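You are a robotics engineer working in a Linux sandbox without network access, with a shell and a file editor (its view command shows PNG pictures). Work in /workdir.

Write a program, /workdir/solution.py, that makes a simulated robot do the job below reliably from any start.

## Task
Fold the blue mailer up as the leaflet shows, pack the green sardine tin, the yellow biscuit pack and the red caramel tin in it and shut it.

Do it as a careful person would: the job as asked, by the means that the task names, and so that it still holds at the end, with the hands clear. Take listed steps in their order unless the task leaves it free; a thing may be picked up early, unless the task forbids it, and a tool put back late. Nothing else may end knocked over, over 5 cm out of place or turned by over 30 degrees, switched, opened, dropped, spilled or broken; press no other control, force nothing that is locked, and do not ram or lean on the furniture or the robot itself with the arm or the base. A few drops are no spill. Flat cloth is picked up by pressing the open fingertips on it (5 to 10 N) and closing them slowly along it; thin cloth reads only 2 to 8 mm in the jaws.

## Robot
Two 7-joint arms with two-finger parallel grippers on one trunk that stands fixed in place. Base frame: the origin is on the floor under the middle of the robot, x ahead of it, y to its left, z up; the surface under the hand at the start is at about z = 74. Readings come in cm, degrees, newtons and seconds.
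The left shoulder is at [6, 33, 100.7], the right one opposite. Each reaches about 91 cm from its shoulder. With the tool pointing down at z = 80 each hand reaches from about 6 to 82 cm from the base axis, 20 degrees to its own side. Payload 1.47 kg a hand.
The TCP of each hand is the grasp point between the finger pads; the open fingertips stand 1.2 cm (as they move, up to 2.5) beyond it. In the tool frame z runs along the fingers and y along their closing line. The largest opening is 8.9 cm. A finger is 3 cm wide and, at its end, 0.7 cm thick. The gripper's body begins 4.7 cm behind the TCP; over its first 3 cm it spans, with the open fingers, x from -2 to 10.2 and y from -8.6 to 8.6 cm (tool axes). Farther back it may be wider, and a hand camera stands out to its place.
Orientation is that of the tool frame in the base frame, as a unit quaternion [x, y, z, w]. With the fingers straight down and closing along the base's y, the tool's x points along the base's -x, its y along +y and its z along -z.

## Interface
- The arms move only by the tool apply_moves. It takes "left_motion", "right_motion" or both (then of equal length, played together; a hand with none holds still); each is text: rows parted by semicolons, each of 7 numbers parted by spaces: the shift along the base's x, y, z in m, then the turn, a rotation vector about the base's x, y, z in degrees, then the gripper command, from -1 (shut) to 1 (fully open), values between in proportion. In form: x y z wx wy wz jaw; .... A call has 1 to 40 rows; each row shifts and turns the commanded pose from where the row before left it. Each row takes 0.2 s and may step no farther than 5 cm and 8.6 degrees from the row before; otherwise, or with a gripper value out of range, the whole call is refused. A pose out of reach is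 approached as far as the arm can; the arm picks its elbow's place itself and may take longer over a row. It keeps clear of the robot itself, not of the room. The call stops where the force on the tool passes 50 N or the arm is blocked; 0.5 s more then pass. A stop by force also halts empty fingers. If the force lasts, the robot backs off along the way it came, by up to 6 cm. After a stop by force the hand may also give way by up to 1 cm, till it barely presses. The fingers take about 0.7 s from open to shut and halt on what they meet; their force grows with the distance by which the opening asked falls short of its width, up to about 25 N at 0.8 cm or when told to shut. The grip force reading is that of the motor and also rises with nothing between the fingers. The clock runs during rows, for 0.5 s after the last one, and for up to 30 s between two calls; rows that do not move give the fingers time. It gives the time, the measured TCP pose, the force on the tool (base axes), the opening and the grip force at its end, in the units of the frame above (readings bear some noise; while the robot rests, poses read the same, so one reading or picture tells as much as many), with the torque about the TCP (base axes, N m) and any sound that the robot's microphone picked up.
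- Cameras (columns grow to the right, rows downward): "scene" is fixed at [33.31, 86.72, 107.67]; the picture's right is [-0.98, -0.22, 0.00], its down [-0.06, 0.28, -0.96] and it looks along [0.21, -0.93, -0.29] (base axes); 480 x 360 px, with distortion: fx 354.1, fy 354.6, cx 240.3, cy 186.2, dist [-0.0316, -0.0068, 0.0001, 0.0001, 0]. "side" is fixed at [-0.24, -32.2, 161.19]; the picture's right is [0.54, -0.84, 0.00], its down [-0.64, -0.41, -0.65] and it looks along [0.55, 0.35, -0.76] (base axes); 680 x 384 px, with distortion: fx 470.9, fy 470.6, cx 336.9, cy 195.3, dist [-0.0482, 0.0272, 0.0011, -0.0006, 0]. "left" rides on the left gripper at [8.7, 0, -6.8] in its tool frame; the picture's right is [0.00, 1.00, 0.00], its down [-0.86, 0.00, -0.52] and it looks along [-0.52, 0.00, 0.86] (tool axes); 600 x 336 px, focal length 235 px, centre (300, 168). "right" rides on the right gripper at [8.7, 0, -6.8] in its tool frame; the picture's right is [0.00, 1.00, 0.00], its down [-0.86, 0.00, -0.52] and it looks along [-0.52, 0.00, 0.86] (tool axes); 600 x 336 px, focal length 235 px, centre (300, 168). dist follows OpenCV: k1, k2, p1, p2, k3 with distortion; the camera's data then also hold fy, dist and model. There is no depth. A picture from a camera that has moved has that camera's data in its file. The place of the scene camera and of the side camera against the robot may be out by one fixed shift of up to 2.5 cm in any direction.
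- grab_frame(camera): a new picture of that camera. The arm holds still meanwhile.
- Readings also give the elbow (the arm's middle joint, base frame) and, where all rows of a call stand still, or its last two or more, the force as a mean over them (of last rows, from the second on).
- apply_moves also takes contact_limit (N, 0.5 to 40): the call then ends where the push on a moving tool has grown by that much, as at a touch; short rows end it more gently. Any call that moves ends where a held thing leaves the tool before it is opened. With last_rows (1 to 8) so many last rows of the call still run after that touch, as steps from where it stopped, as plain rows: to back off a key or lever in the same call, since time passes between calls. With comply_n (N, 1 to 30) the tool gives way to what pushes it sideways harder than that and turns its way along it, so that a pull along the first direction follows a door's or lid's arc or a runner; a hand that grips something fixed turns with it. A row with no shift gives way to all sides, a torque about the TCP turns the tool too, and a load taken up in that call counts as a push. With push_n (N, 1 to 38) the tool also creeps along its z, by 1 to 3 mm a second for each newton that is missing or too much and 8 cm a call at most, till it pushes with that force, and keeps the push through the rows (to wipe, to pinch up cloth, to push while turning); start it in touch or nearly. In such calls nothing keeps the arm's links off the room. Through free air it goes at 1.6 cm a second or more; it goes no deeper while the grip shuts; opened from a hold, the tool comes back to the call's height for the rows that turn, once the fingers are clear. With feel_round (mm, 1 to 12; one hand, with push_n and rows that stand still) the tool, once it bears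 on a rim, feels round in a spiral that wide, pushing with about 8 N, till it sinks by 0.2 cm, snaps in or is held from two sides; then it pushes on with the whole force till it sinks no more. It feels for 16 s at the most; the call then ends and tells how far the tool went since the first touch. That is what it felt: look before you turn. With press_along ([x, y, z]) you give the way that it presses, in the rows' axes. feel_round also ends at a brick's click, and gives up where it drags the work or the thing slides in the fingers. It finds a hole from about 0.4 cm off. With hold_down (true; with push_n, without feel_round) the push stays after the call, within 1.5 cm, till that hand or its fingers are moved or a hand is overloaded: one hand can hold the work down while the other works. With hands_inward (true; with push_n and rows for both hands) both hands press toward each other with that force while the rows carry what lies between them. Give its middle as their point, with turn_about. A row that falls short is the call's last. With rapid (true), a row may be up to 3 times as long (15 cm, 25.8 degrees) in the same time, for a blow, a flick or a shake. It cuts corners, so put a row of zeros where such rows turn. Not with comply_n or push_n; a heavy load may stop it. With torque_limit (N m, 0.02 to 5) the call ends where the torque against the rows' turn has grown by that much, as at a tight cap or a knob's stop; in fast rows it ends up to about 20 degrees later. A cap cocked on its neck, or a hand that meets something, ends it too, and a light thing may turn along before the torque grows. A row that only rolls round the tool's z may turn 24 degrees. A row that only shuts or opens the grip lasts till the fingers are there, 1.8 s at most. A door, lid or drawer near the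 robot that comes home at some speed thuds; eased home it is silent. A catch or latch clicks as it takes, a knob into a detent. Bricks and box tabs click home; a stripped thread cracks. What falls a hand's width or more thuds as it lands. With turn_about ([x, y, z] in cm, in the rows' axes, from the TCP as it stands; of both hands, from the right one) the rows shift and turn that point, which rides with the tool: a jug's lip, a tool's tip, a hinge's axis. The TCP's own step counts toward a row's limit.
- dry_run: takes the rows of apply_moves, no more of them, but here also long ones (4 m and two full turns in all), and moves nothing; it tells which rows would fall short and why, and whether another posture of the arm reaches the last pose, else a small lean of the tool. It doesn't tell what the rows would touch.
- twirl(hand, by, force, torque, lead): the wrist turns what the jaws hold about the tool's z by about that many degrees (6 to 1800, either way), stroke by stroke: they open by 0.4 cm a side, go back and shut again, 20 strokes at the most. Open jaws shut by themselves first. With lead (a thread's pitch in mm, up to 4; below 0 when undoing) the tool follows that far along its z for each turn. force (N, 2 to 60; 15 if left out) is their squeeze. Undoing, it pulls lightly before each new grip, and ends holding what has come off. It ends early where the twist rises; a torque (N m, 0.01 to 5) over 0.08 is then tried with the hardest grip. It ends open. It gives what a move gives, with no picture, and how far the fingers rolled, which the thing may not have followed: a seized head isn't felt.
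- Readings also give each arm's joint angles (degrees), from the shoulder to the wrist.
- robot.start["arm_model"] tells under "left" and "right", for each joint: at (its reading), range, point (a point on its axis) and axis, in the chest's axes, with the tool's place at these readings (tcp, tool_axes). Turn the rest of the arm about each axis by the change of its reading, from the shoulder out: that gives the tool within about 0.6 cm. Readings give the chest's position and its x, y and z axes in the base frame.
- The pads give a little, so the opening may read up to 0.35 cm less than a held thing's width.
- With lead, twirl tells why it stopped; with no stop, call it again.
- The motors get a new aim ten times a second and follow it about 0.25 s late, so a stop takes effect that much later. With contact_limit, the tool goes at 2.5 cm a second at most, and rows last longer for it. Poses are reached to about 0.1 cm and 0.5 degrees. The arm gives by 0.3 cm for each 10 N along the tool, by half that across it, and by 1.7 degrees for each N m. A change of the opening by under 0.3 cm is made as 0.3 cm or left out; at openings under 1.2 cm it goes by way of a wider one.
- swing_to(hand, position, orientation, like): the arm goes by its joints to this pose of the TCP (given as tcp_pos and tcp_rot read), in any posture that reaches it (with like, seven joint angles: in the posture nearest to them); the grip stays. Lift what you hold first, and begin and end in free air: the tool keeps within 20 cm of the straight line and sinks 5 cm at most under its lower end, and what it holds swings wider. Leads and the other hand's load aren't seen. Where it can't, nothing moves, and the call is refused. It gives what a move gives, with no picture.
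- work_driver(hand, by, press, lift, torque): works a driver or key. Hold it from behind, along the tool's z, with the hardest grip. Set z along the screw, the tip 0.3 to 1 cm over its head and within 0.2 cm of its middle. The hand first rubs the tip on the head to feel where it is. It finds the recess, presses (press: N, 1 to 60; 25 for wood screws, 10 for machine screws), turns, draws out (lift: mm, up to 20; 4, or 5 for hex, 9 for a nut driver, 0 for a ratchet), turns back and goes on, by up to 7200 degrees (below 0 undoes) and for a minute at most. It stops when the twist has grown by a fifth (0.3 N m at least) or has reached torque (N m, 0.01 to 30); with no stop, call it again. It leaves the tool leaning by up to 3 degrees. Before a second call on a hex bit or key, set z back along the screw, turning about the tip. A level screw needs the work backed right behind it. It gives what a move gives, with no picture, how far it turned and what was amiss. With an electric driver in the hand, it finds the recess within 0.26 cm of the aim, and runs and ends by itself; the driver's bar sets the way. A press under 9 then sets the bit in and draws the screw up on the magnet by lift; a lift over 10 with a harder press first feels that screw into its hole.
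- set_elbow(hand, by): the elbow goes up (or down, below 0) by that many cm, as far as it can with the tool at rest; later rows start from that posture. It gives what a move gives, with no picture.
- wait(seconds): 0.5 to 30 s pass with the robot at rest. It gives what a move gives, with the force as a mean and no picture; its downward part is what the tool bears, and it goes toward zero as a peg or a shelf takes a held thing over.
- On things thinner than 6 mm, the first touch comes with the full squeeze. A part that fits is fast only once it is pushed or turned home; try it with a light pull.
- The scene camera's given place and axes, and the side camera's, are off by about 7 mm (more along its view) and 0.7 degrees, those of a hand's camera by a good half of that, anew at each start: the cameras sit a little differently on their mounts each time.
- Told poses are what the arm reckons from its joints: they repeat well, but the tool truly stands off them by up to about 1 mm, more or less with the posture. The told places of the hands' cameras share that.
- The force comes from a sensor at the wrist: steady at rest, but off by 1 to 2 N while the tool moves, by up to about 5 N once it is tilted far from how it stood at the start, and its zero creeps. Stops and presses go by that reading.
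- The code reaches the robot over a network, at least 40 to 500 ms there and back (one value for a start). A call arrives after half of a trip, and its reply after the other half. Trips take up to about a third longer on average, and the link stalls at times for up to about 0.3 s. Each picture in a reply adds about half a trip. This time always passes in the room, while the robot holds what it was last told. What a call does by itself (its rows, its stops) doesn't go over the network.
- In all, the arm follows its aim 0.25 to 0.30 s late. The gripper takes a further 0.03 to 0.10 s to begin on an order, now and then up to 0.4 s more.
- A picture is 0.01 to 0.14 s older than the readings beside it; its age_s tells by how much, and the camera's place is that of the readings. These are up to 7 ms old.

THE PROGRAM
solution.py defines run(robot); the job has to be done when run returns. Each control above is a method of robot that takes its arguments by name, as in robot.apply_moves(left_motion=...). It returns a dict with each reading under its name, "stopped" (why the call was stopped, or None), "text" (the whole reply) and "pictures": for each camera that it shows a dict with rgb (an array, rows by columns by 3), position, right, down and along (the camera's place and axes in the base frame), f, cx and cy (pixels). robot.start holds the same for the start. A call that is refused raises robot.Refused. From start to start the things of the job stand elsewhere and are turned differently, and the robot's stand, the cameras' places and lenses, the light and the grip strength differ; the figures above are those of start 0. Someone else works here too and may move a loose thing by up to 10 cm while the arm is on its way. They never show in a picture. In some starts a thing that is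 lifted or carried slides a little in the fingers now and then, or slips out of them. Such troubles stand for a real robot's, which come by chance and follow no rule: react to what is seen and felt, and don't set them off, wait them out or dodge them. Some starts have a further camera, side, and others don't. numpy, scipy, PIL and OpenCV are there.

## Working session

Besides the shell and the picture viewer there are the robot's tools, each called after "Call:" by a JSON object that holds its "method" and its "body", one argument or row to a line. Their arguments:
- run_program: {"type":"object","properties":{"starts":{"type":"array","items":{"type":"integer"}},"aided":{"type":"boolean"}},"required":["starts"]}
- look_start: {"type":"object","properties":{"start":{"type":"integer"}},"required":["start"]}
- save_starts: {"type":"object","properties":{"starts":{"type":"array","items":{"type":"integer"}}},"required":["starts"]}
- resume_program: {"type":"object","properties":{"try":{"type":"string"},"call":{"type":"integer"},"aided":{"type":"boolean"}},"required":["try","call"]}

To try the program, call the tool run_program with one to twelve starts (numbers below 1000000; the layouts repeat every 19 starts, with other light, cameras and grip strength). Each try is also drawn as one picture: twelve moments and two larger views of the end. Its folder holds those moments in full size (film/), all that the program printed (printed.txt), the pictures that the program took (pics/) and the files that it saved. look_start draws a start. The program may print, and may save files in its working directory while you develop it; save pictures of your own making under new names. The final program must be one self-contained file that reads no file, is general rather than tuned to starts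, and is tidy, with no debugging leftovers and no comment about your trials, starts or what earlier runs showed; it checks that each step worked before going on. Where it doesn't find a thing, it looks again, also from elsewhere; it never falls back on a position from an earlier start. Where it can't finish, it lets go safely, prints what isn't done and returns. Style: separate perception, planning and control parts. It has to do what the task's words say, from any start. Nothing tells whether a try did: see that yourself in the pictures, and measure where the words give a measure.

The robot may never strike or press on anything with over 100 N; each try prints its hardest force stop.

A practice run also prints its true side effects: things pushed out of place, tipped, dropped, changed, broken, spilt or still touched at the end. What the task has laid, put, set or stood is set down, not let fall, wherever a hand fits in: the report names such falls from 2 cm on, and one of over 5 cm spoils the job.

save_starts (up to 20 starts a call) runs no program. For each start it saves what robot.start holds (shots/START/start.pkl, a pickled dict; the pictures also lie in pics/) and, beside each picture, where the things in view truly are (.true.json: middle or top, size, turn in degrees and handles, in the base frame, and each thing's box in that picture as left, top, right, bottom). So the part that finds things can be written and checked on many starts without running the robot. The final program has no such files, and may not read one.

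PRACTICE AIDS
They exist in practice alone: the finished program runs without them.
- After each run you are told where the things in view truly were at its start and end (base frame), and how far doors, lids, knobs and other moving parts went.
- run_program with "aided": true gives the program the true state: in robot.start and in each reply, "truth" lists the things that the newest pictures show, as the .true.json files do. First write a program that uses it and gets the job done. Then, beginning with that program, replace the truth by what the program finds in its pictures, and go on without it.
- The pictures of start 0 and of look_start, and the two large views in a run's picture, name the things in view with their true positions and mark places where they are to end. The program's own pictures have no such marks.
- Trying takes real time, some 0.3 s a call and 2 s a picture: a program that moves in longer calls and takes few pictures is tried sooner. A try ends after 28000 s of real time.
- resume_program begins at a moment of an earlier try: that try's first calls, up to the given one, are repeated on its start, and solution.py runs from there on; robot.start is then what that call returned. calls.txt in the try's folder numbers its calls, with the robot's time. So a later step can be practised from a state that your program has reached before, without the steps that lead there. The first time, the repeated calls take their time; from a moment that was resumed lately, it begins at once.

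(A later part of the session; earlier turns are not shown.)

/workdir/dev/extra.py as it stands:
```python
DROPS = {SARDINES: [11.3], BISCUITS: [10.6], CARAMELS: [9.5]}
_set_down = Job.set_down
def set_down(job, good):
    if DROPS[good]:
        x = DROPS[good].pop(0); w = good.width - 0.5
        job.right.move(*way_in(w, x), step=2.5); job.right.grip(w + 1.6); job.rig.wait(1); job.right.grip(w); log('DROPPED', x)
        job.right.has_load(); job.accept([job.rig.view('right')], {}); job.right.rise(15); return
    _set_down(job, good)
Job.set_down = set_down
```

```bash
cd /workdir; cat src/0_geometry.py src/1_perception.py
```

```text
"""Folds the mailer up from its flat blank, packs the three goods in it and shuts it.

Lengths are in cm, angles in degrees and forces in N. The mailer's frame lies on the table under the middle of its
floor, with X towards the right wall and Y towards the lid.

Parts: geometry (the shapes of the things), perception (fits these shapes to pictures), planning (hand poses and
where the mailer should stand for each stage), control (moves the arms) and the job (its steps and their checks).
"""
import re
from collections import namedtuple
from contextlib import suppress
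from copy import copy
from itertools import chain, islice, product

import cv2
import numpy as np
from scipy.signal import fftconvolve
from scipy.spatial.transform import Rotation

# ======================================================================================================================
# Geometry
# ======================================================================================================================

SIDES = {'left': -1, 'right': 1}
TABLE_HEIGHT = 74.0


def vec(*values):
    return np.array(values, float)


def unit(v):
    return np.asarray(v, float) / np.linalg.norm(v)


def sin(angle):
    return np.sin(np.radians(angle))


def cos(angle):
    return np.cos(np.radians(angle))


def wrap(angle, period=360):
    return (angle + period / 2) % period - period / 2


def heading(azimuth):
    return vec(cos(azimuth), sin(azimuth), 0)


def azimuth_of(v):
    return np.degrees(np.arctan2(v[1], v[0]))


def rot_x(angle):
    c, s = cos(angle), sin(angle)
    return vec((1, 0, 0), (0, c, -s), (0, s, c))


def rot_y(angle):
    c, s = cos(angle), sin(angle)
    return vec((c, 0, s), (0, 1, 0), (-s, 0, c))


def rot_z(angle):
    c, s = cos(angle), sin(angle)
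    return vec((c, -s, 0), (s, c, 0), (0, 0, 1))


def rot(vector):
    """The rotation matrix of a rotation vector."""
    return cv2.Rodrigues(np.radians(vector, dtype=float))[0]


def rot_vector(matrix):
    return np.degrees(cv2.Rodrigues(np.ascontiguousarray(matrix))[0][:, 0])


UP = vec(0, 0, 1)

# A panel hangs on its parent at `origin`, turned by `turn` in the parent's plane. In its own frame x runs along that
# crease, y away from it and z out of the face that ends up inside. Outlines are convex.
Panel = namedtuple('Panel', 'name parent origin turn outline')


class Shape:
    """A tree of flat panels of one colour. Its state is a dict of x, y, z, yaw and each crease's angle.

    A `sided` shape is the top of a thing whose sides show the same colour where they are lit.
    """

    def __init__(self, colour, panels, thickness, rise, sided=False):
        self.colour, self.panels, self.half, self.rise, self.sided = colour, panels, thickness / 2, rise, sided
        self.names = [panel.name for panel in panels]
        self.outlines = [cv2.convexHull(np.float32(panel.outline))[:, 0].astype(float) for panel in panels]
        owners, points, normals, self.bounds = [], [], [], []
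        for index, outline in enumerate(self.outlines):
            edges = np.roll(outline, -1, 0) - outline
            outward = np.array([unit((dy, -dx)) for dx, dy in edges])
            self.bounds.append((outward, (outward * outline).sum(1)))
            for corner, edge, normal in zip(outline, edges, outward):
                count = max(1, round(np.linalg.norm(edge) / 0.7))
                points += [corner + edge * (k + 0.5) / count for k in range(count)]
                normals += [normal] * count
                owners += [index] * count
        self.owners, self.points, self.normals = np.array(owners), np.array(points), np.array(normals)

    def frames(self, state):
        """The rotations and origins of all panels' mid-planes in the base frame."""
        rotations, origins = [rot_z(state['yaw'])], [vec(state['x'], state['y'], state['z'] + self.rise)]
        for panel in self.panels[1:]:
            parent = self.names.index(panel.parent)
            origins.append(origins[parent] + rotations[parent][:, :2] @ panel.origin)
            rotations.append(rotations[parent] @ rot_z(panel.turn) @ rot_x(state[panel.name]))
        return np.array(rotations), np.array(origins)

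    def rim(self, state):
        """Points along all panels' outlines in the base frame."""
        rotations, origins = self.frames(state)
        return origins[self.owners] + np.einsum('nij,nj->ni', rotations[self.owners, :, :2], self.points)


def mirrored(points):
    return list(points) + [(-x, y) for x, y in points]


def mailer_panels():
    panels = [Panel('floor', None, None, 0, mirrored([(10.9, -6.65), (10.9, 6.65)])),
              Panel('front', 'floor', (0, -6.65), 180, mirrored([(10.5, -0.1), (10.5, 7.5)])),
              Panel('back', 'floor', (0, 6.65), 0, mirrored([(10.5, -0.1), (10.5, 7.5)])),
              Panel('lid', 'back', (0, 7.5), 0, mirrored([(9.7, -0.1), (9.7, 12.95)])),
              Panel('tuck', 'lid', (0, 12.95), 0,
                    mirrored([(9.25, -0.1), (9.25, 4.9), (8.95, 5.85), (8.25, 6.6), (7.25, 6.9)]))]
    ear = [(0.3, 0), (7.3, 0), (7.03, 3.8), (5.68, 6.25), (0.8, 6.25), (0.3, 5.8)]
    wing = [(0.1, 0), (12.37, 0), (10.07, 6.58), (5.85, 6.58), (3.8, 5.32), (2.03, 3.72), (0.7, 1.85)]
    for side, m in SIDES.items():
        panels += [
            Panel(f'{side} front ear', 'front', (-m * 10.5, 0), m * 90, [(m * x, y) for x, y in ear]),
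            Panel(f'{side} back ear', 'back', (m * 10.5, 0), -m * 90, [(-m * x, y) for x, y in ear]),
            Panel(f'{side} wing', 'lid', (m * 9.7, 0), -m * 90, [(-m * x, y) for x, y in wing]),
            Panel(f'{side} outer wall', 'floor', (m * 10.82, 0), -m * 90, mirrored([(6.8, -0.1), (6.8, 7.55)])),
            Panel(f'{side} wall top', f'{side} outer wall', (0, 7.51), 0, mirrored([(6.35, 0), (6.35, 0.69)])),
            Panel(f'{side} inner wall', f'{side} wall top', (0, 0.69), 0, mirrored([(6.35, 0), (6.05, 7.3)]))]
    return panels


MAILER = Shape('blue', mailer_panels(), thickness=0.3, rise=0.15)
FLAT = dict.fromkeys(MAILER.names[1:], 0.0)
PLACE = ('x', 'y', 'yaw')
GOOD_HEIGHT, BOARD_HEIGHT, FLOOR_HEIGHT = 2.0, 1.0, 0.3


def top_face(colour, outline, sided=True):
    return Shape(colour, [Panel('top', None, None, 0, outline)], 0, GOOD_HEIGHT, sided)


# The shape of a good is the coloured part of its top. The z of its state is that of its foot.
Good = namedtuple('Good', 'name length width rounding shape')
SARDINES = Good('green sardine tin', 10.2, 5.6, 1.2, top_face('green', mirrored([(4.3, -2.3), (4.3, 2.3)]), sided=False))
BISCUITS = Good('yellow biscuit pack', 11.0, 5.0, 0.0, top_face('yellow', mirrored([(5.5, -2.5), (5.5, 2.5)])))
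CARAMELS = Good('red caramel tin', 5.5, 5.5, 2.75, top_face('red', [2.75 * heading(a)[:2] for a in range(0, 360, 15)]))
GOODS = (SARDINES, BISCUITS, CARAMELS)


class Block(namedtuple('Block', 'x y yaw length width rounding top')):
    """A thing's footprint, a rectangle with round corners, and the height of its top."""

    def distance(self, points):
        """How far outside the footprint the points lie; below 0 inside it."""
        offsets = abs((points[..., :2] - (self.x, self.y)) @ rot_z(self.yaw)[:2, :2])
        beyond = offsets - vec(self.length, self.width) / 2 + self.rounding
        return np.linalg.norm(np.maximum(beyond, 0), axis=-1) + np.minimum(beyond.max(-1), 0) - self.rounding

    def outline(self):
        core = vec(self.length, self.width) / 2 - self.rounding
        points = [core * (along, across) + self.rounding * unit(way)
                  for along, across in product(np.linspace(-1, 1, 11), (-1, 1))
                  for way in ([(0, across)] if abs(along) < 1 else [(0, across), (along, across), (along, 0)])]
        return vec(*points) @ rot_z(-self.yaw)[:2, :2] + (self.x, self.y)


def footprint(good, state):
    return Block(state['x'], state['y'], state['yaw'], good.length, good.width, good.rounding, state['z'] + GOOD_HEIGHT)


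def is_round(good):
    return good.rounding == good.width / 2


def place_of(state):
    return vec(state['x'], state['y'], state['z'])


def relative(state, mailer):
    """A thing's state in the mailer's frame."""
    x, y, z = (place_of(state) - place_of(mailer)) @ rot_z(mailer['yaw'])
    return dict(x=x, y=y, z=z, yaw=state['yaw'] - mailer['yaw'])


def in_base(block, mailer):
    """A footprint of the mailer's frame in the base frame."""
    x, y, top = place_of(mailer) + rot_z(mailer['yaw']) @ (block.x, block.y, block.top)
    return block._replace(x=x, y=y, yaw=block.yaw + mailer['yaw'], top=top)


# ======================================================================================================================
# Perception
# ======================================================================================================================

def unclipped(channel):
    """Stretches the highlights of a channel, which the camera compresses."""
    return np.maximum(channel, 3 * channel - 410)


# For each colour: the contrast that shows it, as (more, less) of the channels; the ratio of their difference to their
# sum at which a pixel is undecided; and how far from that ratio it is sure.
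COLOURS = {'blue': (lambda r, g, b: (b, r), 0.06, 0.2),
           'red': (lambda r, g, b: (r, g), 0.33, 0.1),
           'green': (lambda r, g, b: (g, np.maximum(r, b)), 0.02, 0.07),
           'yellow': (lambda r, g, b: (unclipped(np.minimum(g, r)), b), 0.38, 0.08)}

Fit = namedtuple('Fit', 'state mount support share')


class View:
    """A picture with its camera. `mount` corrects the told camera by a shift and a turn in its own axes."""

    def __init__(self, picture, mount=np.zeros(6)):
        self.rgb = cv2.GaussianBlur(np.float32(picture['rgb']), (0, 0), 0.7)
        self.size = vec(*self.rgb.shape[1::-1])
        self.focal, self.centre = picture['f'], vec(picture['cx'], picture['cy']) - 0.5
        self.told_position = vec(*picture['position'])
        self.told_axes = vec(picture['right'], picture['down'], picture['along'])
        self.maps, self.strictness = {}, 0
        self.set_mount(mount)

    def stricter(self, by):
        """The same view, asking for that much purer colours."""
        view = copy(self)
        view.maps, view.strictness = {}, by
        return view

    def set_mount(self, mount):
        self.mount = mount
        self.position = self.told_position + mount[:3] @ self.told_axes
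        self.axes = rot(mount[3:]) @ self.told_axes

    def in_camera(self, points):
        return (points - self.position) @ self.axes.T

    def pixels_of(self, seen):
        return self.centre + self.focal * seen[..., :2] / np.maximum(seen[..., 2:], 1e-3)

    def project(self, points):
        return self.pixels_of(self.in_camera(points))

    def on_plane(self, pixels, height):
        """Where the rays through these pixels meet a level plane."""
        rays = np.c_[(pixels - self.centre) / self.focal, np.ones(len(pixels))] @ self.axes
        return self.position + rays * (height - self.position[2]) / np.minimum(rays[:, 2:], -1e-3)

    def shows(self, pixels, border=0):
        return ((pixels >= border) & (pixels <= self.size - 1 - border)).all(-1)

    def colour(self, name):
        """Two maps of a colour: a vote from -1 (not it) to 1 (it), and its contrast, which mixes linearly."""
        if name not in self.maps:
            channels, undecided, sure = COLOURS[name]
            more, less = channels(*cv2.split(self.rgb))
            contrast = more - less - (undecided + self.strictness) * (more + less + 12)
            if name != 'blue':
                contrast = cv2.morphologyEx(contrast, cv2.MORPH_CLOSE, np.ones((5, 5), np.uint8))
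            self.maps[name] = np.clip(contrast / (more + less + 12) / sure, -1, 1), contrast
        return self.maps[name]


def sample(image, pixels):
    return cv2.remap(image, np.float32(pixels), None, cv2.INTER_LINEAR)


def clip_near(polygon, near=2.0):
    """The part of a polygon (camera axes) that lies in front of the camera."""
    if polygon[:, 2].min() >= near:
        return polygon
    kept = []
    for a, b in zip(polygon, np.roll(polygon, -1, 0)):
        if a[2] >= near:
            kept.append(a)
        if (a[2] >= near) != (b[2] >= near):
            kept.append(a + (b - a) * (near - a[2]) / (b[2] - a[2]))
    return np.array(kept)


def silhouette(shape, state, view):
    """The pixels that the shape covers in its own colour."""
    mask = np.zeros(view.rgb.shape[:2], np.uint8)
    for R, origin, outline in zip(*shape.frames(state), shape.outlines):
        lift = R[:, 2] * shape.half * np.sign((view.position - origin) @ R[:, 2])
        seen = clip_near(view.in_camera(origin + lift + outline @ R[:, :2].T))
        if len(seen) > 2:
            cv2.fillConvexPoly(mask, cv2.convexHull(np.int32(16 * view.pixels_of(seen))), 1, shift=4)
    return mask


def agreement(shape, state, views):
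    """The sum of the colour's votes over all pixels that the shape covers."""
    total = 0.0
    for view in views:
        mask = silhouette(shape, state, view)
        total += cv2.mean(view.colour(shape.colour)[0], mask)[0] * cv2.countNonZero(mask)
    return total


def climb(shape, state, views, steps=(4, 2, 1, 0.5)):
    """Shifts and turns the shape for as long as it covers its colour better."""
    best = agreement(shape, state, views)
    for step in steps:
        before = None
        while best != before:
            before = best
            for (key, scale), sign in product((('x', 1), ('y', 1), ('yaw', 2.5)), (1, -1)):
                moved = {**state, key: state[key] + sign * scale * step}
                score = agreement(shape, moved, views)
                if score > best:
                    state, best = moved, score
    return best, state


def scan_crease(state, views, crease, angles):
    """The crease's angle that explains the pictures best; where they leave it open, the one nearest the expected."""
    def merit(angle):
        return agreement(MAILER, {**state, crease: angle}, views) - 2 * abs(angle - state[crease])
    return {**state, crease: float(max(angles, key=merit))}


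def first_hits(shape, state, eye, targets, skip):
    """How far each ray from the eye gets before it meets a panel, in parts of the way to its target."""
    rays, nearest = targets - eye, np.full(len(targets), np.inf)
    for index, (R, origin, (outward, limits)) in enumerate(zip(*shape.frames(state), shape.bounds)):
        start, way = (eye - origin) @ R, rays @ R
        part = -start[2] / (way[:, 2] + 1e-12)
        inside = ((start[:2] + part[:, None] * way[:, :2]) @ outward.T <= limits).all(1)
        nearest = np.where(inside & (part > 0) & (skip != index), np.minimum(nearest, part), nearest)
    return nearest


class Contour:
    """The points of a shape's outline that a view should show against another colour, and where it does."""

    def __init__(self, shape, state, view, reach):
        self.shape, self.view = shape, view
        rotations, origins = (part[shape.owners] for part in shape.frames(state))
        middle = shape.rim(state)
        normal = rotations[:, :, 2]
        outward = np.einsum('nij,nj->ni', rotations[:, :, :2], shape.normals)
        self.lift = np.sign(((view.position - middle) * normal).sum(1)) * shape.half
        edge = middle + normal * self.lift[:, None]
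        pixels = view.project(edge)
        tangent = view.project(edge + 0.1 * np.cross(normal, outward)) - pixels
        across = tangent[:, ::-1] * (1, -1) / (np.linalg.norm(tangent, axis=1, keepdims=True) + 1e-9)
        spread = ((view.project(edge + 0.1 * outward) - pixels) * across).sum(1)
        across *= np.sign(spread)[:, None]
        usable = view.shows(pixels, 4) & (view.in_camera(edge)[:, 2] > 3) & (abs(spread) > 0.1)
        usable &= sample(silhouette(shape, state, view), (pixels + 2.5 * across)[None])[0] == 0
        usable &= first_hits(shape, state, view.position, middle - 0.2 * outward, shape.owners) > 0.98
        if shape.sided and reach > 3:
            usable &= ((view.position - middle) * outward).sum(1) < 0
        self.chosen = np.flatnonzero(usable)
        self.expected = len(self.chosen)
        self.across, self.found = across[usable], pixels[usable]
        if self.expected:
            self.search(reach)

    def search(self, reach):
        """Moves each point along its normal to the nearest place where the colour ends, or drops it."""
        offsets = np.arange(-reach - 3, reach + 3.5, 0.5)
        lines = self.found[:, None] + offsets[:, None] * self.across[:, None]
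        votes, contrast = (sample(image, lines) for image in self.view.colour(self.shape.colour))
        votes[~self.view.shows(lines)] = np.nan
        step = np.nan_to_num(np.minimum(votes[:, :-12], votes[:, 2:-10]) - votes[:, 10:-2], nan=-2)
        best = np.argmax(np.minimum(step, 1.5) - 0.02 * abs(offsets[6:-6]), 1)
        rows = np.arange(len(best))
        window = contrast[rows[:, None], best[:, None] + np.arange(13)]
        slopes = np.maximum(window[:, :-1] - window[:, 1:], 0) ** 2 + 1e-6
        offset = offsets[best] + slopes @ (np.arange(12) + 0.5) / 2 / slopes.sum(1)
        clear = (step[rows, best] > 1.25) & (votes[rows, best + 2] > 0.4)
        self.chosen, self.across = self.chosen[clear], self.across[clear]
        self.found = self.found[clear] + offset[clear, None] * self.across

    def misses(self, rotations, origins):
        """How many pixels the outline is off at each point."""
        owners = self.shape.owners[self.chosen]
        local = np.c_[self.shape.points[self.chosen], self.lift[self.chosen]]
        edge = origins[owners] + np.einsum('nij,nj->ni', rotations[owners], local)
        return ((self.view.project(edge) - self.found) * self.across).sum(1)


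def refine(shape, state, views, spreads, calibrate=False):
    """Fits the outline to the colour's edges. `spreads` tells which values are free, and how uncertain.

    With `calibrate` the views' common camera mount is fitted as well.
    """
    keys = list(spreads)
    prior, spread = vec(*(state[key] for key in keys)), vec(*spreads.values())
    if calibrate:
        prior, spread = np.r_[prior, np.zeros(6)], np.r_[spread, [0.4] * 6]

    def unpack(values):
        for view in views if calibrate else ():
            view.set_mount(values[-6:])
        return {**state, **dict(zip(keys, values.tolist()))}

    def misses(values):
        frames = shape.frames(unpack(values))
        return np.concatenate([contour.misses(*frames) for contour in contours])

    values = prior
    for reach, scale in ((12, 5), (8, 3), (5, 1.5), (3, 0.8), (3, 0.8)):
        contours = [Contour(shape, unpack(values), view, reach) for view in views]
        off = misses(values)
        slopes = np.array([(misses(values + nudge) - off) / 0.01 for nudge in 0.01 * np.eye(len(values))]).T
        change = np.zeros(len(values))
        for _ in range(4):
            weights = 0.5 / (scale ** 2 + (off + slopes @ change) ** 2)
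            change = np.linalg.solve((slopes.T * weights) @ slopes + np.diag(spread ** -2),
                                     (prior - values) / spread ** 2 - (slopes.T * weights) @ off)
        values = values + change
    support = int((abs(misses(values)) < 1.5).sum())
    return Fit(unpack(values), views[0].mount, support, support / max(1, sum(c.expected for c in contours)))


def table_map(view, image, xs, ys, height):
    """An image of the view resampled onto the table's plane, rows along x; nan where the view doesn't reach."""
    seen = view.in_camera(np.stack(np.broadcast_arrays(xs[:, None], ys[None], height), -1))
    pixels = view.pixels_of(seen)
    return np.where(view.shows(pixels) & (seen[..., 2] > 1), sample(image, pixels), np.nan)


def find_mailer(views, state, sweep):
    """Searches the whole table for the mailer, folded as in `state` and turned from it by up to `sweep`.

    Gives its rough state, or None.
    """
    xs, ys = np.arange(12.0, 90), np.arange(-70.0, 80)
    votes = np.nansum([table_map(view, view.colour('blue')[0], xs, ys, state['z']) for view in views], 0)
    count, _, stats, centres = cv2.connectedComponentsWithStats(np.uint8(votes > 0.5))
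    if count < 2 or stats[1:, cv2.CC_STAT_AREA].max() < 100:
        return None
    column, row = centres[1 + stats[1:, cv2.CC_STAT_AREA].argmax()]
    seeds = [{**state, 'x': xs[0] + row, 'y': ys[0] + column, 'yaw': state['yaw'] + turn}
             for turn in range(-sweep, sweep + 1, 30)]
    best = max((climb(MAILER, seed, views, (4, 2)) for seed in seeds), key=lambda result: result[0])
    return climb(MAILER, best[1], views, (1, 0.5))[1]


def track_mailer(views, state, doubts):
    """Fits the mailer to the views, beginning with the expected state. The creases in doubt may be at any angle."""
    def fitted(state):
        off_the_table = MAILER.frames(state)[0][:, 2, 2] < 0.999
        spreads = {name: 4 for name, raised in zip(MAILER.names, off_the_table) if raised}
        return refine(MAILER, state, views, {**spreads, **dict.fromkeys(doubts, 10), 'x': 1, 'y': 1, 'yaw': 3})

    def scanned(state):
        for crease in doubts * min(2, len(doubts)):
            state = scan_crease(state, views, crease, np.arange(0, 104, 4))
        return state

    fits = [fitted(scanned(state))]
    if doubts and fits[0].share < 0.6:
        fits.append(fitted(state))
    if max(fit.share for fit in fits) < 0.6:
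        fits.append(fitted(scanned(climb(MAILER, state, views)[1])))
    return max(fits, key=lambda fit: fit.support)


def blobs_like(shape, view, height):
    """Rough states for the patches of the shape's colour that have about its size."""
    size = np.sort(np.ptp(shape.outlines[0], axis=0))
    blobs = cv2.findContours(np.uint8(view.colour(shape.colour)[0] > 0), cv2.RETR_LIST, cv2.CHAIN_APPROX_SIMPLE)[0]
    for blob in sorted(blobs, key=cv2.contourArea, reverse=True)[:8]:
        corners = view.on_plane(blob[:, 0], height + shape.rise)[:, :2]
        (x, y), sides, angle = cv2.minAreaRect(np.float32(corners))
        if (0.6 * size < np.sort(sides)).all() and (np.sort(sides) < 1.3 * size + 3).all() and np.hypot(x, y) < 95:
            yield dict(x=x, y=y, z=height, yaw=angle if sides[0] > sides[1] else angle + 90)


def is_good(shape, fit, view):
    """Whether the fitted shape is filled with its colour, and is set off by its edges or as a whole."""
    mask = silhouette(shape, fit.state, view)
    ring = cv2.dilate(mask, np.ones((3 + int(np.sqrt(cv2.countNonZero(mask)) / 3),) * 2, np.uint8)) - mask
    inside, around = (cv2.mean(view.colour(shape.colour)[0], part)[0] for part in (mask, ring))
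    if inside < 0.25 or shape.colour == 'green' and cv2.mean(view.colour('yellow')[0], mask)[0] > -0.5:
        return False
    edges = fit.support / len(shape.points)
    return fit.share > 0.4 and edges > 0.3 or inside - around > 1.1 and edges > 0.2


def find_good(good, view, heights, expected=None):
    """Searches a view for a good whose foot is at one of these heights. Gives its state, or None."""
    shape, fits = good.shape, []
    for variant in map(view.stricter, (0, -0.07, 0.035, 0.07, -0.13)):
        seeds = [seed for z in heights for seed in blobs_like(shape, variant, z)]
        for seed in seeds + [{**expected, 'z': z} for z in heights if expected]:
            seed = climb(shape, seed, [variant], (1, 0.5, 0.25))[1]
            fit = refine(shape, seed, [variant], dict(x=2, y=2, yaw=10))
            if is_good(shape, fit, variant):
                fits.append(fit)
        if any(fit.share > 0.7 for fit in fits):
            break
    return max(fits, key=lambda fit: fit.support).state if fits else None


def grain(image):
    """An image's slopes as complex numbers of twice their direction, so that rising and falling edges are alike."""
    along_rows, along_columns = np.gradient(image)
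    return (along_rows + 1j * along_columns) ** 2


def find_outline(good, view, height, taken):
    """Searches a view for the bare outline of a good that lies upside down, away from the taken blocks."""
    step = 0.2
    xs, ys = view.on_plane(view.centre[None], height)[0, :2, None] + step * np.arange(-125, 126)
    grid = np.stack(np.meshgrid(xs, ys, indexing='ij'), -1)
    edges = np.nan_to_num(sum(grain(table_map(view, np.log(channel + 30), xs, ys, height + GOOD_HEIGHT))
                              for channel in cv2.split(view.rgb)))
    edges /= abs(edges) + 0.004
    off_mailer = table_map(view, view.colour('blue')[0], xs, ys, height + GOOD_HEIGHT) < -0.5
    free = np.all([off_mailer] + [block.distance(grid) > 0 for block in taken], 0)
    best, best_match = None, 0.5
    for yaw in range(0, 1 if is_round(good) else 180, 4):
        distance = footprint(good, dict(x=xs.mean(), y=ys.mean(), z=height, yaw=yaw)).distance(grid[90:-90, 90:-90])
        facing = np.round((azimuth_of(np.gradient(distance)) - yaw) / 90) % 4
        sides = [(abs(distance) < step) & (facing == side) for side in range(4)]
        matches = [fftconvolve(edges, side * grain(distance / step).conj(), 'same').real / side.sum() for side in sides]
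        matches = free * (np.min(matches, 0) + np.mean(matches, 0)) / 2
        if matches.max() > best_match:
            x, y = grid.reshape(-1, 2)[matches.argmax()]
            best, best_match = dict(x=x, y=y, z=height, yaw=yaw), matches.max()
    return best


def find_table_edge(views, state):
    """The x of the table's front edge: the line across the pictures from which on they show bright wood."""
    xs, ys = np.arange(12, state['x'] - 3, 0.25), state['y'] + np.arange(-45.0, 46)
    steps = []
    for view in views:
        blue = view.colour('blue')
        near_blue = cv2.dilate(np.uint8(blue[0] > 0), np.ones((5, 5), np.uint8)) > 0
        wood = np.where(near_blue, np.nan, np.log(np.maximum(view.rgb[..., 0] - view.rgb[..., 2], 0) + 10))
        strip = table_map(view, np.float32(wood), xs, ys, state['z'])
        steps.append(strip[6:] - strip[:-6])
    steps = np.concatenate(steps, 1)
    merit = np.nansum(np.clip(steps, -0.6, 0.6), 1) / (np.isfinite(steps).sum(1) + 20)
    return xs[3 + merit.argmax()] if merit.max() > 0.15 else None
```

```bash
cd /workdir; rm dev/extra.py; cat src/2_poses.py
```

```text
# ======================================================================================================================
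# Planning: hand poses. They are given for the right hand in the mailer's frame; the left hand takes their mirror image.
# ======================================================================================================================

Pose = namedtuple('Pose', 'position rotation width')
OPEN = 8.87
FINGER = 0.65
X, Y = vec(1, 0, 0), vec(0, 1, 0)
GATE = vec(26, -10, 22)
LID_CREASE = vec(0, 6.65, 7.65)


class Frame:
    """The mailer's frame as one hand uses it."""

    def __init__(self, state, side):
        self.origin = place_of(state)
        self.axes = rot_z(state['yaw']) * (SIDES[side], 1, 1)
        self.flip = (1, SIDES[side], 1)

    def to_base(self, pose):
        return Pose(self.origin + self.axes @ pose.position, self.axes @ pose.rotation * self.flip, pose.width)

    def to_local(self, pose):
        return Pose((pose.position - self.origin) @ self.axes, self.axes.T @ pose.rotation * self.flip, pose.width)


def tip_length(width):
    """How far the fingertips stand beyond the TCP at this opening."""
    return np.sqrt(5.5 ** 2 - (width / 2 - 0.9) ** 2) - 2.99


def tips_of(pose):
    return pose.position + pose.rotation[:, 2] * tip_length(pose.width)


def downward(camera, lean=0, towards=0):
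    """The fingers down, the camera at this azimuth, the hand leaning towards another."""
    return rot(lean * heading(towards + 90)) @ rot_z(camera - 180) @ np.diag([-1.0, 1.0, -1.0])


def fingers_at(point, rotation, width=0.0, pad=None, inset=(0, 0)):
    """The pose with the middle between the fingertips at a point.

    With `pad`, a direction, the tip of the finger on that side is there instead, or the spot `inset` across and up it.
    """
    offset = vec(0, 0, tip_length(width) - inset[1])
    if pad is not None:
        offset[1] = np.sign(rotation[:, 1] @ pad) * (width / 2 + inset[0])
    return Pose(vec(*point) - rotation @ offset, rotation, width)


def shifted(pose, by, width=None):
    return Pose(pose.position + by, pose.rotation, pose.width if width is None else width)


def over_box(x, y, z, width=0.0):
    """The attitude in which a hand fits into the box: the jaws across it, the camera over the front wall."""
    return fingers_at((x, y, z), downward(270), width)


def at_gate(pose):
    """The same attitude at the spot beside the mailer where a hand is free to turn."""
    return fingers_at(GATE, pose.rotation, pose.width)


def lookouts():
    return [fingers_at(point, downward(camera), OPEN) for point, camera in (
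        ((22, -8, 26), 285), ((22, -8, 26), 255), ((26, -4, 26), 0), ((16, -10, 30), 255), ((30, -8, 20), 340))]


def side_lookouts():
    """Over the table beside the box, where a good lands that slips out on its way in."""
    return [fingers_at(point, downward(camera), OPEN) for point, camera in (((24, -10, 24), 270), ((26, -4, 26), 0))]


def floor_press(stage):
    """Fingers over the blank, ready to press it on the table without being in the other hand's way."""
    return {'drag': fingers_at((14.6, 0, 1.5), downward(180), OPEN),
            'front': fingers_at((0, 3, 1.5), downward(90, 35)),
            'back': fingers_at((3, 0, 1.5), downward(180, 25)),
            'side': fingers_at((22.5, 0, 1.5), downward(0), OPEN)}[stage]


# A flat panel is pried up by a pad that presses on its free edge and follows the arc round its crease.
Pry = namedtuple('Pry', 'edge normal away radius angles push camera width lean')
PRY_FRONT = Pry(vec(6.5, -14.15, 0), 270, 270, 7.5, (0, 4, 8, 12, 16, 20, 25, 30, 35), 11, 0, OPEN, 3)
PRY_BACK = Pry(vec(12, 25.85, 0), 71.6, 90, 19.2, (0, 3, 7, 12, 18, 25, 33, 42), 6, 161.6, OPEN, 3)
PRY_SIDE = Pry(vec(26.35, 0, 0), 0, 0, 7.7, (0, 6, 13, 20, 28, 37, 47, 58), 8, 270, 7.0, 4)


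def pry_turn(pry, angle):
    return rot(angle * heading(pry.away - 90))


def pry_pose(pry, angle, depth, height):
    """The pad `depth` into the edge of the panel at this angle."""
    arm, normal = pry.radius * heading(pry.away), heading(pry.normal)
    point = pry.edge - arm + pry_turn(pry, angle) @ (arm - depth * normal) + height * UP
    return fingers_at(point, downward(pry.camera, pry.lean, pry.normal), pry.width, pad=normal)


def pry_outline(pry):
    return [pry_pose(pry, 0, -0.7, 12), pry_pose(pry, 0, -0.7, 0), pry_pose(pry, pry.angles[-1], 0, 0)]


def front_push(angle):
    """The outer fingertip behind the front wall. While that is low, its edge rides up the pad ahead of this angle."""
    radius, lean = np.interp(angle, (4, 9, 65), (6.9, 6.35, 4.75)), np.interp(angle, (55, 100), (20, 0))
    point = vec(6.5, -6.65, 0.15) + rot_x(-angle) @ (0, -radius, -0.15)
    return fingers_at(point, downward(0, lean, 270), 5, pad=-Y)


def front_fold(top):
    """The way under the pried front wall, the sweep that folds it to `top`, and the way out."""
    entry = [fingers_at((6.5, -15.3, z), downward(0, 20, 270), 5, pad=-Y) for z in (4, 0.45)]
    arc = [front_push(angle) for angle in (4, *np.linspace(9, top, 20))]
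    return entry, arc, [front_push(angle) for angle in (125, 105, 85, 70)] + [shifted(front_push(70), 9 * UP)]


def front_hold(angle=90):
    """Open jaws come down over the front wall, which stands at about this angle, and shut on it upright."""
    over = -6.65 - 6 * cos(angle)
    return [fingers_at((6.5, y, z), downward(0), width) for y, z, width in (
        (over, 14, 5.5), (over, 4.95, 5.5), (-6.65, 4.95, 2.5), (-6.65, 4.95, 0))]


def lid_shovel(angle, x=12.6):
    """From the side, the lower finger under the lid's wing while back wall and lid stand at this angle."""
    along, normal = vec(0, cos(angle), sin(angle)), vec(0, -sin(angle), cos(angle))
    dip, skew = np.interp(angle, (0, 60), (36, 0)), np.interp(angle, (0, 80), (0, 28))
    z = -(cos(dip) * (cos(skew) * X + sin(skew) * along) + sin(dip) * normal)
    y = unit(normal - (normal @ z) * z)
    point = vec(x, 6.65, 0.15) + 16.5 * along + np.interp(angle, (0, 30), (0.8, -0.15)) * normal
    return fingers_at(point, np.c_[np.cross(y, z), y, z], np.interp(angle, (20, 70), (OPEN, 1.6)), pad=-normal)


EAR_ATTITUDE = downward(270, 55)


def ear_push(end, angle, radius, height=1.7, gap=0.0):
    """Shut fingers behind the front (end -1) or back (+1) ear at this angle."""
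    along, behind = vec(cos(angle), -end * sin(angle), 0), vec(sin(angle), end * cos(angle), 0)
    stand_off = 0.15 + gap + 0.37 * abs(behind[0]) + 1.6 * abs(behind[1])
    return fingers_at(vec(10.5, 7.15 if end > 0 else -6.65, height) + radius * along + stand_off * behind, EAR_ATTITUDE)


def ear_fold(end, top):
    """The way to the ear, the arc that folds it to `top` and the way out."""
    behind = ear_push(end, 0, 4.3, gap=2)
    entry = [shifted(behind, 12 * UP), behind] if end < 0 else [
        fingers_at((19.5, 0, 2.5), EAR_ATTITUDE), ear_push(end, 0, 9, 2.5, 2), behind]
    arc = [ear_push(end, a, np.interp(a, (80, 135), (4.3, 4.9))) for a in np.linspace(0, top, 13)]
    return entry, arc, [arc[-3], arc[-5], fingers_at((15, 2 * end, 2), EAR_ATTITUDE)]


def in_section(angle):
    """A direction in the upright plane through both side walls."""
    return vec(cos(angle), 0, sin(angle))


def side_raise():
    """One finger goes under the pried side, lifts it up and lets it back part way."""
    def under(outer, inner, radius, lean):
        point = (vec(10.82, 0, 0.15) + 8.2 * in_section(outer) + radius * in_section(outer + inner)
                 + 0.15 * in_section(outer + inner - 90))
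        return fingers_at(point, downward(270, lean), 5, pad=X)
    entry = [under(0, 30, 10.5, 15), under(0, 5, 8.6, 25)]
    lift = [under(0, 7, 6.8, 25), under(0, 18, 5.7, 25), under(0, 35, 4.8, 25)]
    lift += [under(angle, 40, 4.3, np.interp(angle, (15, 40), (25, 0))) for angle in range(10, 81, 10)]
    return entry, lift, [under(60, 30, 5, 0), fingers_at((18, 0, 18), downward(270), 5)]


def wall_push(outer, inner, radius, lean, width):
    """The leading fingertip on the inner wall; `inner` is that wall's angle against the outer one."""
    behind = in_section(outer + inner - 90)
    point = (vec(10.82, 0, 0.15) + 7.51 * in_section(outer) + 0.69 * in_section(outer + inner / 4)
             + radius * in_section(outer + inner) + 0.15 * behind)
    by_its_back = in_section(180 - lean) @ behind < 0
    return fingers_at(point, downward(270, lean), width, pad=-X, inset=(FINGER * by_its_back, 0))


def side_roll():
    """The way behind the raised side and the roll over the ears.

    The fingertip keeps sliding towards the inner wall's crease. Its friction then bends that crease and not the one
    before the wall's top, so that the tabs swing in clear of the floor.
    """
    entry = [fingers_at((28, 0, z), downward(270, 20)) for z in (17, 4.5)]
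    roll = [wall_push(a, np.interp(a, (30, 80), (20, 38)), 6.3, 20, np.interp(a, (45, 90), (0, OPEN)))
            for a in range(10, 91, 10)]
    for a in range(50, 171, 10):
        radius, lean = np.interp(a, (40, 90, 150, 170), (6.3, 5.3, 4.4, 3.9)), np.interp(a, (90, 140), (20, 0))
        width = (1 + radius * sin(a) + np.interp(a, (70, 90, 125), (5, 1.8, 0))) / cos(lean)
        roll.append(wall_push(np.interp(a, (90, 100), (91, 90)), a, radius, lean, min(OPEN, width)))
    return entry, roll


def round_wall(height, width):
    """The jaws round the middle of the double side wall, their tips at this height."""
    return over_box(10.45, 0, height, width)


def ear_press(angle, above=0.0):
    """A fingertip on the top edge of the back ear while the back wall stands at this angle."""
    point = (10.9, 3.07 - 3.2 * sin(angle) + 7.15 * cos(angle), 0.15 + 7 * sin(angle) + 3.2 * cos(angle) + above)
    return fingers_at(point, downward(0), 6.5)


def wall_hold():
    """Open jaws come down over the finished side wall and shut on it."""
    return [over_box(10.47, -2.5, z, width) for z, width in ((14, 4), (4.2, 4), (4.2, 0))]


def wing_push(angle, radius, gap=0.0, above=0.0):
    """Shut fingers, nearly upright, behind the wing of the standing lid."""
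    along, behind = vec(cos(angle), -sin(angle), 0), vec(sin(angle), cos(angle), 0)
    R = rot_x(np.interp(angle, (20, 130), (0, 32))) @ downward(270, 12)
    stand_off = 0.15 + gap + 1.6 * abs(behind @ R[:, 0]) + FINGER * abs(behind @ R[:, 1])
    return fingers_at(vec(9.7, 6.85, 13.4 + above) + radius * along + stand_off * behind, R)


def wing_fold(top):
    entry = [fingers_at((21, 0, 23), downward(270, 12)), wing_push(0, 6.5, 2.5, 9), wing_push(0, 5.2, 2.5)]
    arc = [wing_push(a, np.interp(a, (0, 60, 150), (5.2, 4.6, 5.0))) for a in np.linspace(0, top, 19)]
    return entry, arc, arc[-2:9:-2] + [wing_push(85, 4.5, 2), wing_push(70, 4.5, 8, 6)]


def along_lid(angle):
    return vec(0, -sin(angle), cos(angle))


def off_lid(angle):
    return vec(0, cos(angle), sin(angle))


def tuck_fork(angle, roll, width, x=6.0):
    """From the side, the jaws as a fork round the tuck flap of the standing lid."""
    across = -along_lid(roll)
    point = LID_CREASE + vec(x, 0.15, 12.95) + 4 * along_lid(angle)
    return fingers_at(point, np.c_[across, np.cross(-X, across), -X], width)


def tuck_fold(top):
    arc = [tuck_fork(a, a + 17, 1.3) for a in np.linspace(13, top, 14)]
    entry = [tuck_fork(0, 30, 4.5, 22), tuck_fork(0, 30, 4.5)]
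    return entry, arc, arc[-2:6:-1] + [tuck_fork(58, 62, 4), tuck_fork(58, 62, 4), tuck_fork(58, 62, 4, 22)]


def straddle(lid, tuck, lean, slack):
    """From above, one fingertip on the tuck flap and the other on the lid."""
    edge = LID_CREASE + 12.95 * along_lid(lid)
    front = edge + 3.8 * along_lid(lid + tuck) + 0.15 * off_lid(lid + tuck)
    rearward = rot_x(lean) @ Y
    to_lid = (0.15 - (front - LID_CREASE) @ off_lid(lid)) / (rearward @ off_lid(lid))
    width = min(OPEN, max(to_lid, (edge - front) @ rearward + 0.3) + slack)
    return fingers_at(front, rot_x(lean) @ downward(0), width, pad=-rearward)


def lid_press(angle, lean=0, width=OPEN):
    point = LID_CREASE + 7.2 * along_lid(angle) + 0.15 * off_lid(angle)
    return fingers_at(point, rot_x(lean) @ downward(0), width, pad=Y)


def lid_shut(start=0):
    """The way over the lid, the swing that steers the tuck flap in behind the front wall, and the press home."""
    swing = [straddle(max(lid, start), *stage) for lid, *stage in (
        (0, 25, 0, 4), (0, 55, 0, 2.8), (2, 70, 0, 2), (5, 85, 0, 1.6), (10, 98, 0, 1), (20, 108, 0, 0.3),
        (30, 116, 0, 0), (40, 121, 3, 0), (50, 121, 8, 0), (56, 120, 11, 0), (62, 117, 14, 0), (68, 108, 17, 0))]
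    entry = [fingers_at((18, -3, 29), downward(0), 7), shifted(swing[0], 5 * UP), swing[0]]
    return entry, swing[1:], [lid_press(69, 8, 7.5)] + [lid_press(angle) for angle in (70, 76, 82, 87, 90, 92)]


def wall_press(lean=27):
    """Both fingertips on their way to the outer edge of the side wall's top, the hand leaning out of the lid's way."""
    return [fingers_at(point, downward(0, lean), 8) for point in ((15.7, -0.5, 13.8), (11.7, -0.5, 8.8))]


def lid_lookout():
    """Before the standing lid, from where both wings are seen against the table."""
    return over_box(0, -3.5, 17)


def hand_corners(pose):
    """The outermost points of the fingers and of the gripper's body."""
    half = pose.width / 2
    corners = [(x, side * y, z) for side in (-1, 0, 1) for xs, y, z in (
        ((-1.5, 1.5), half + FINGER, tip_length(pose.width)), ((-2, 4, 10.2), half + 4.2, -4.7)) for x in xs]
    return pose.position + vec(*corners) @ pose.rotation.T
```

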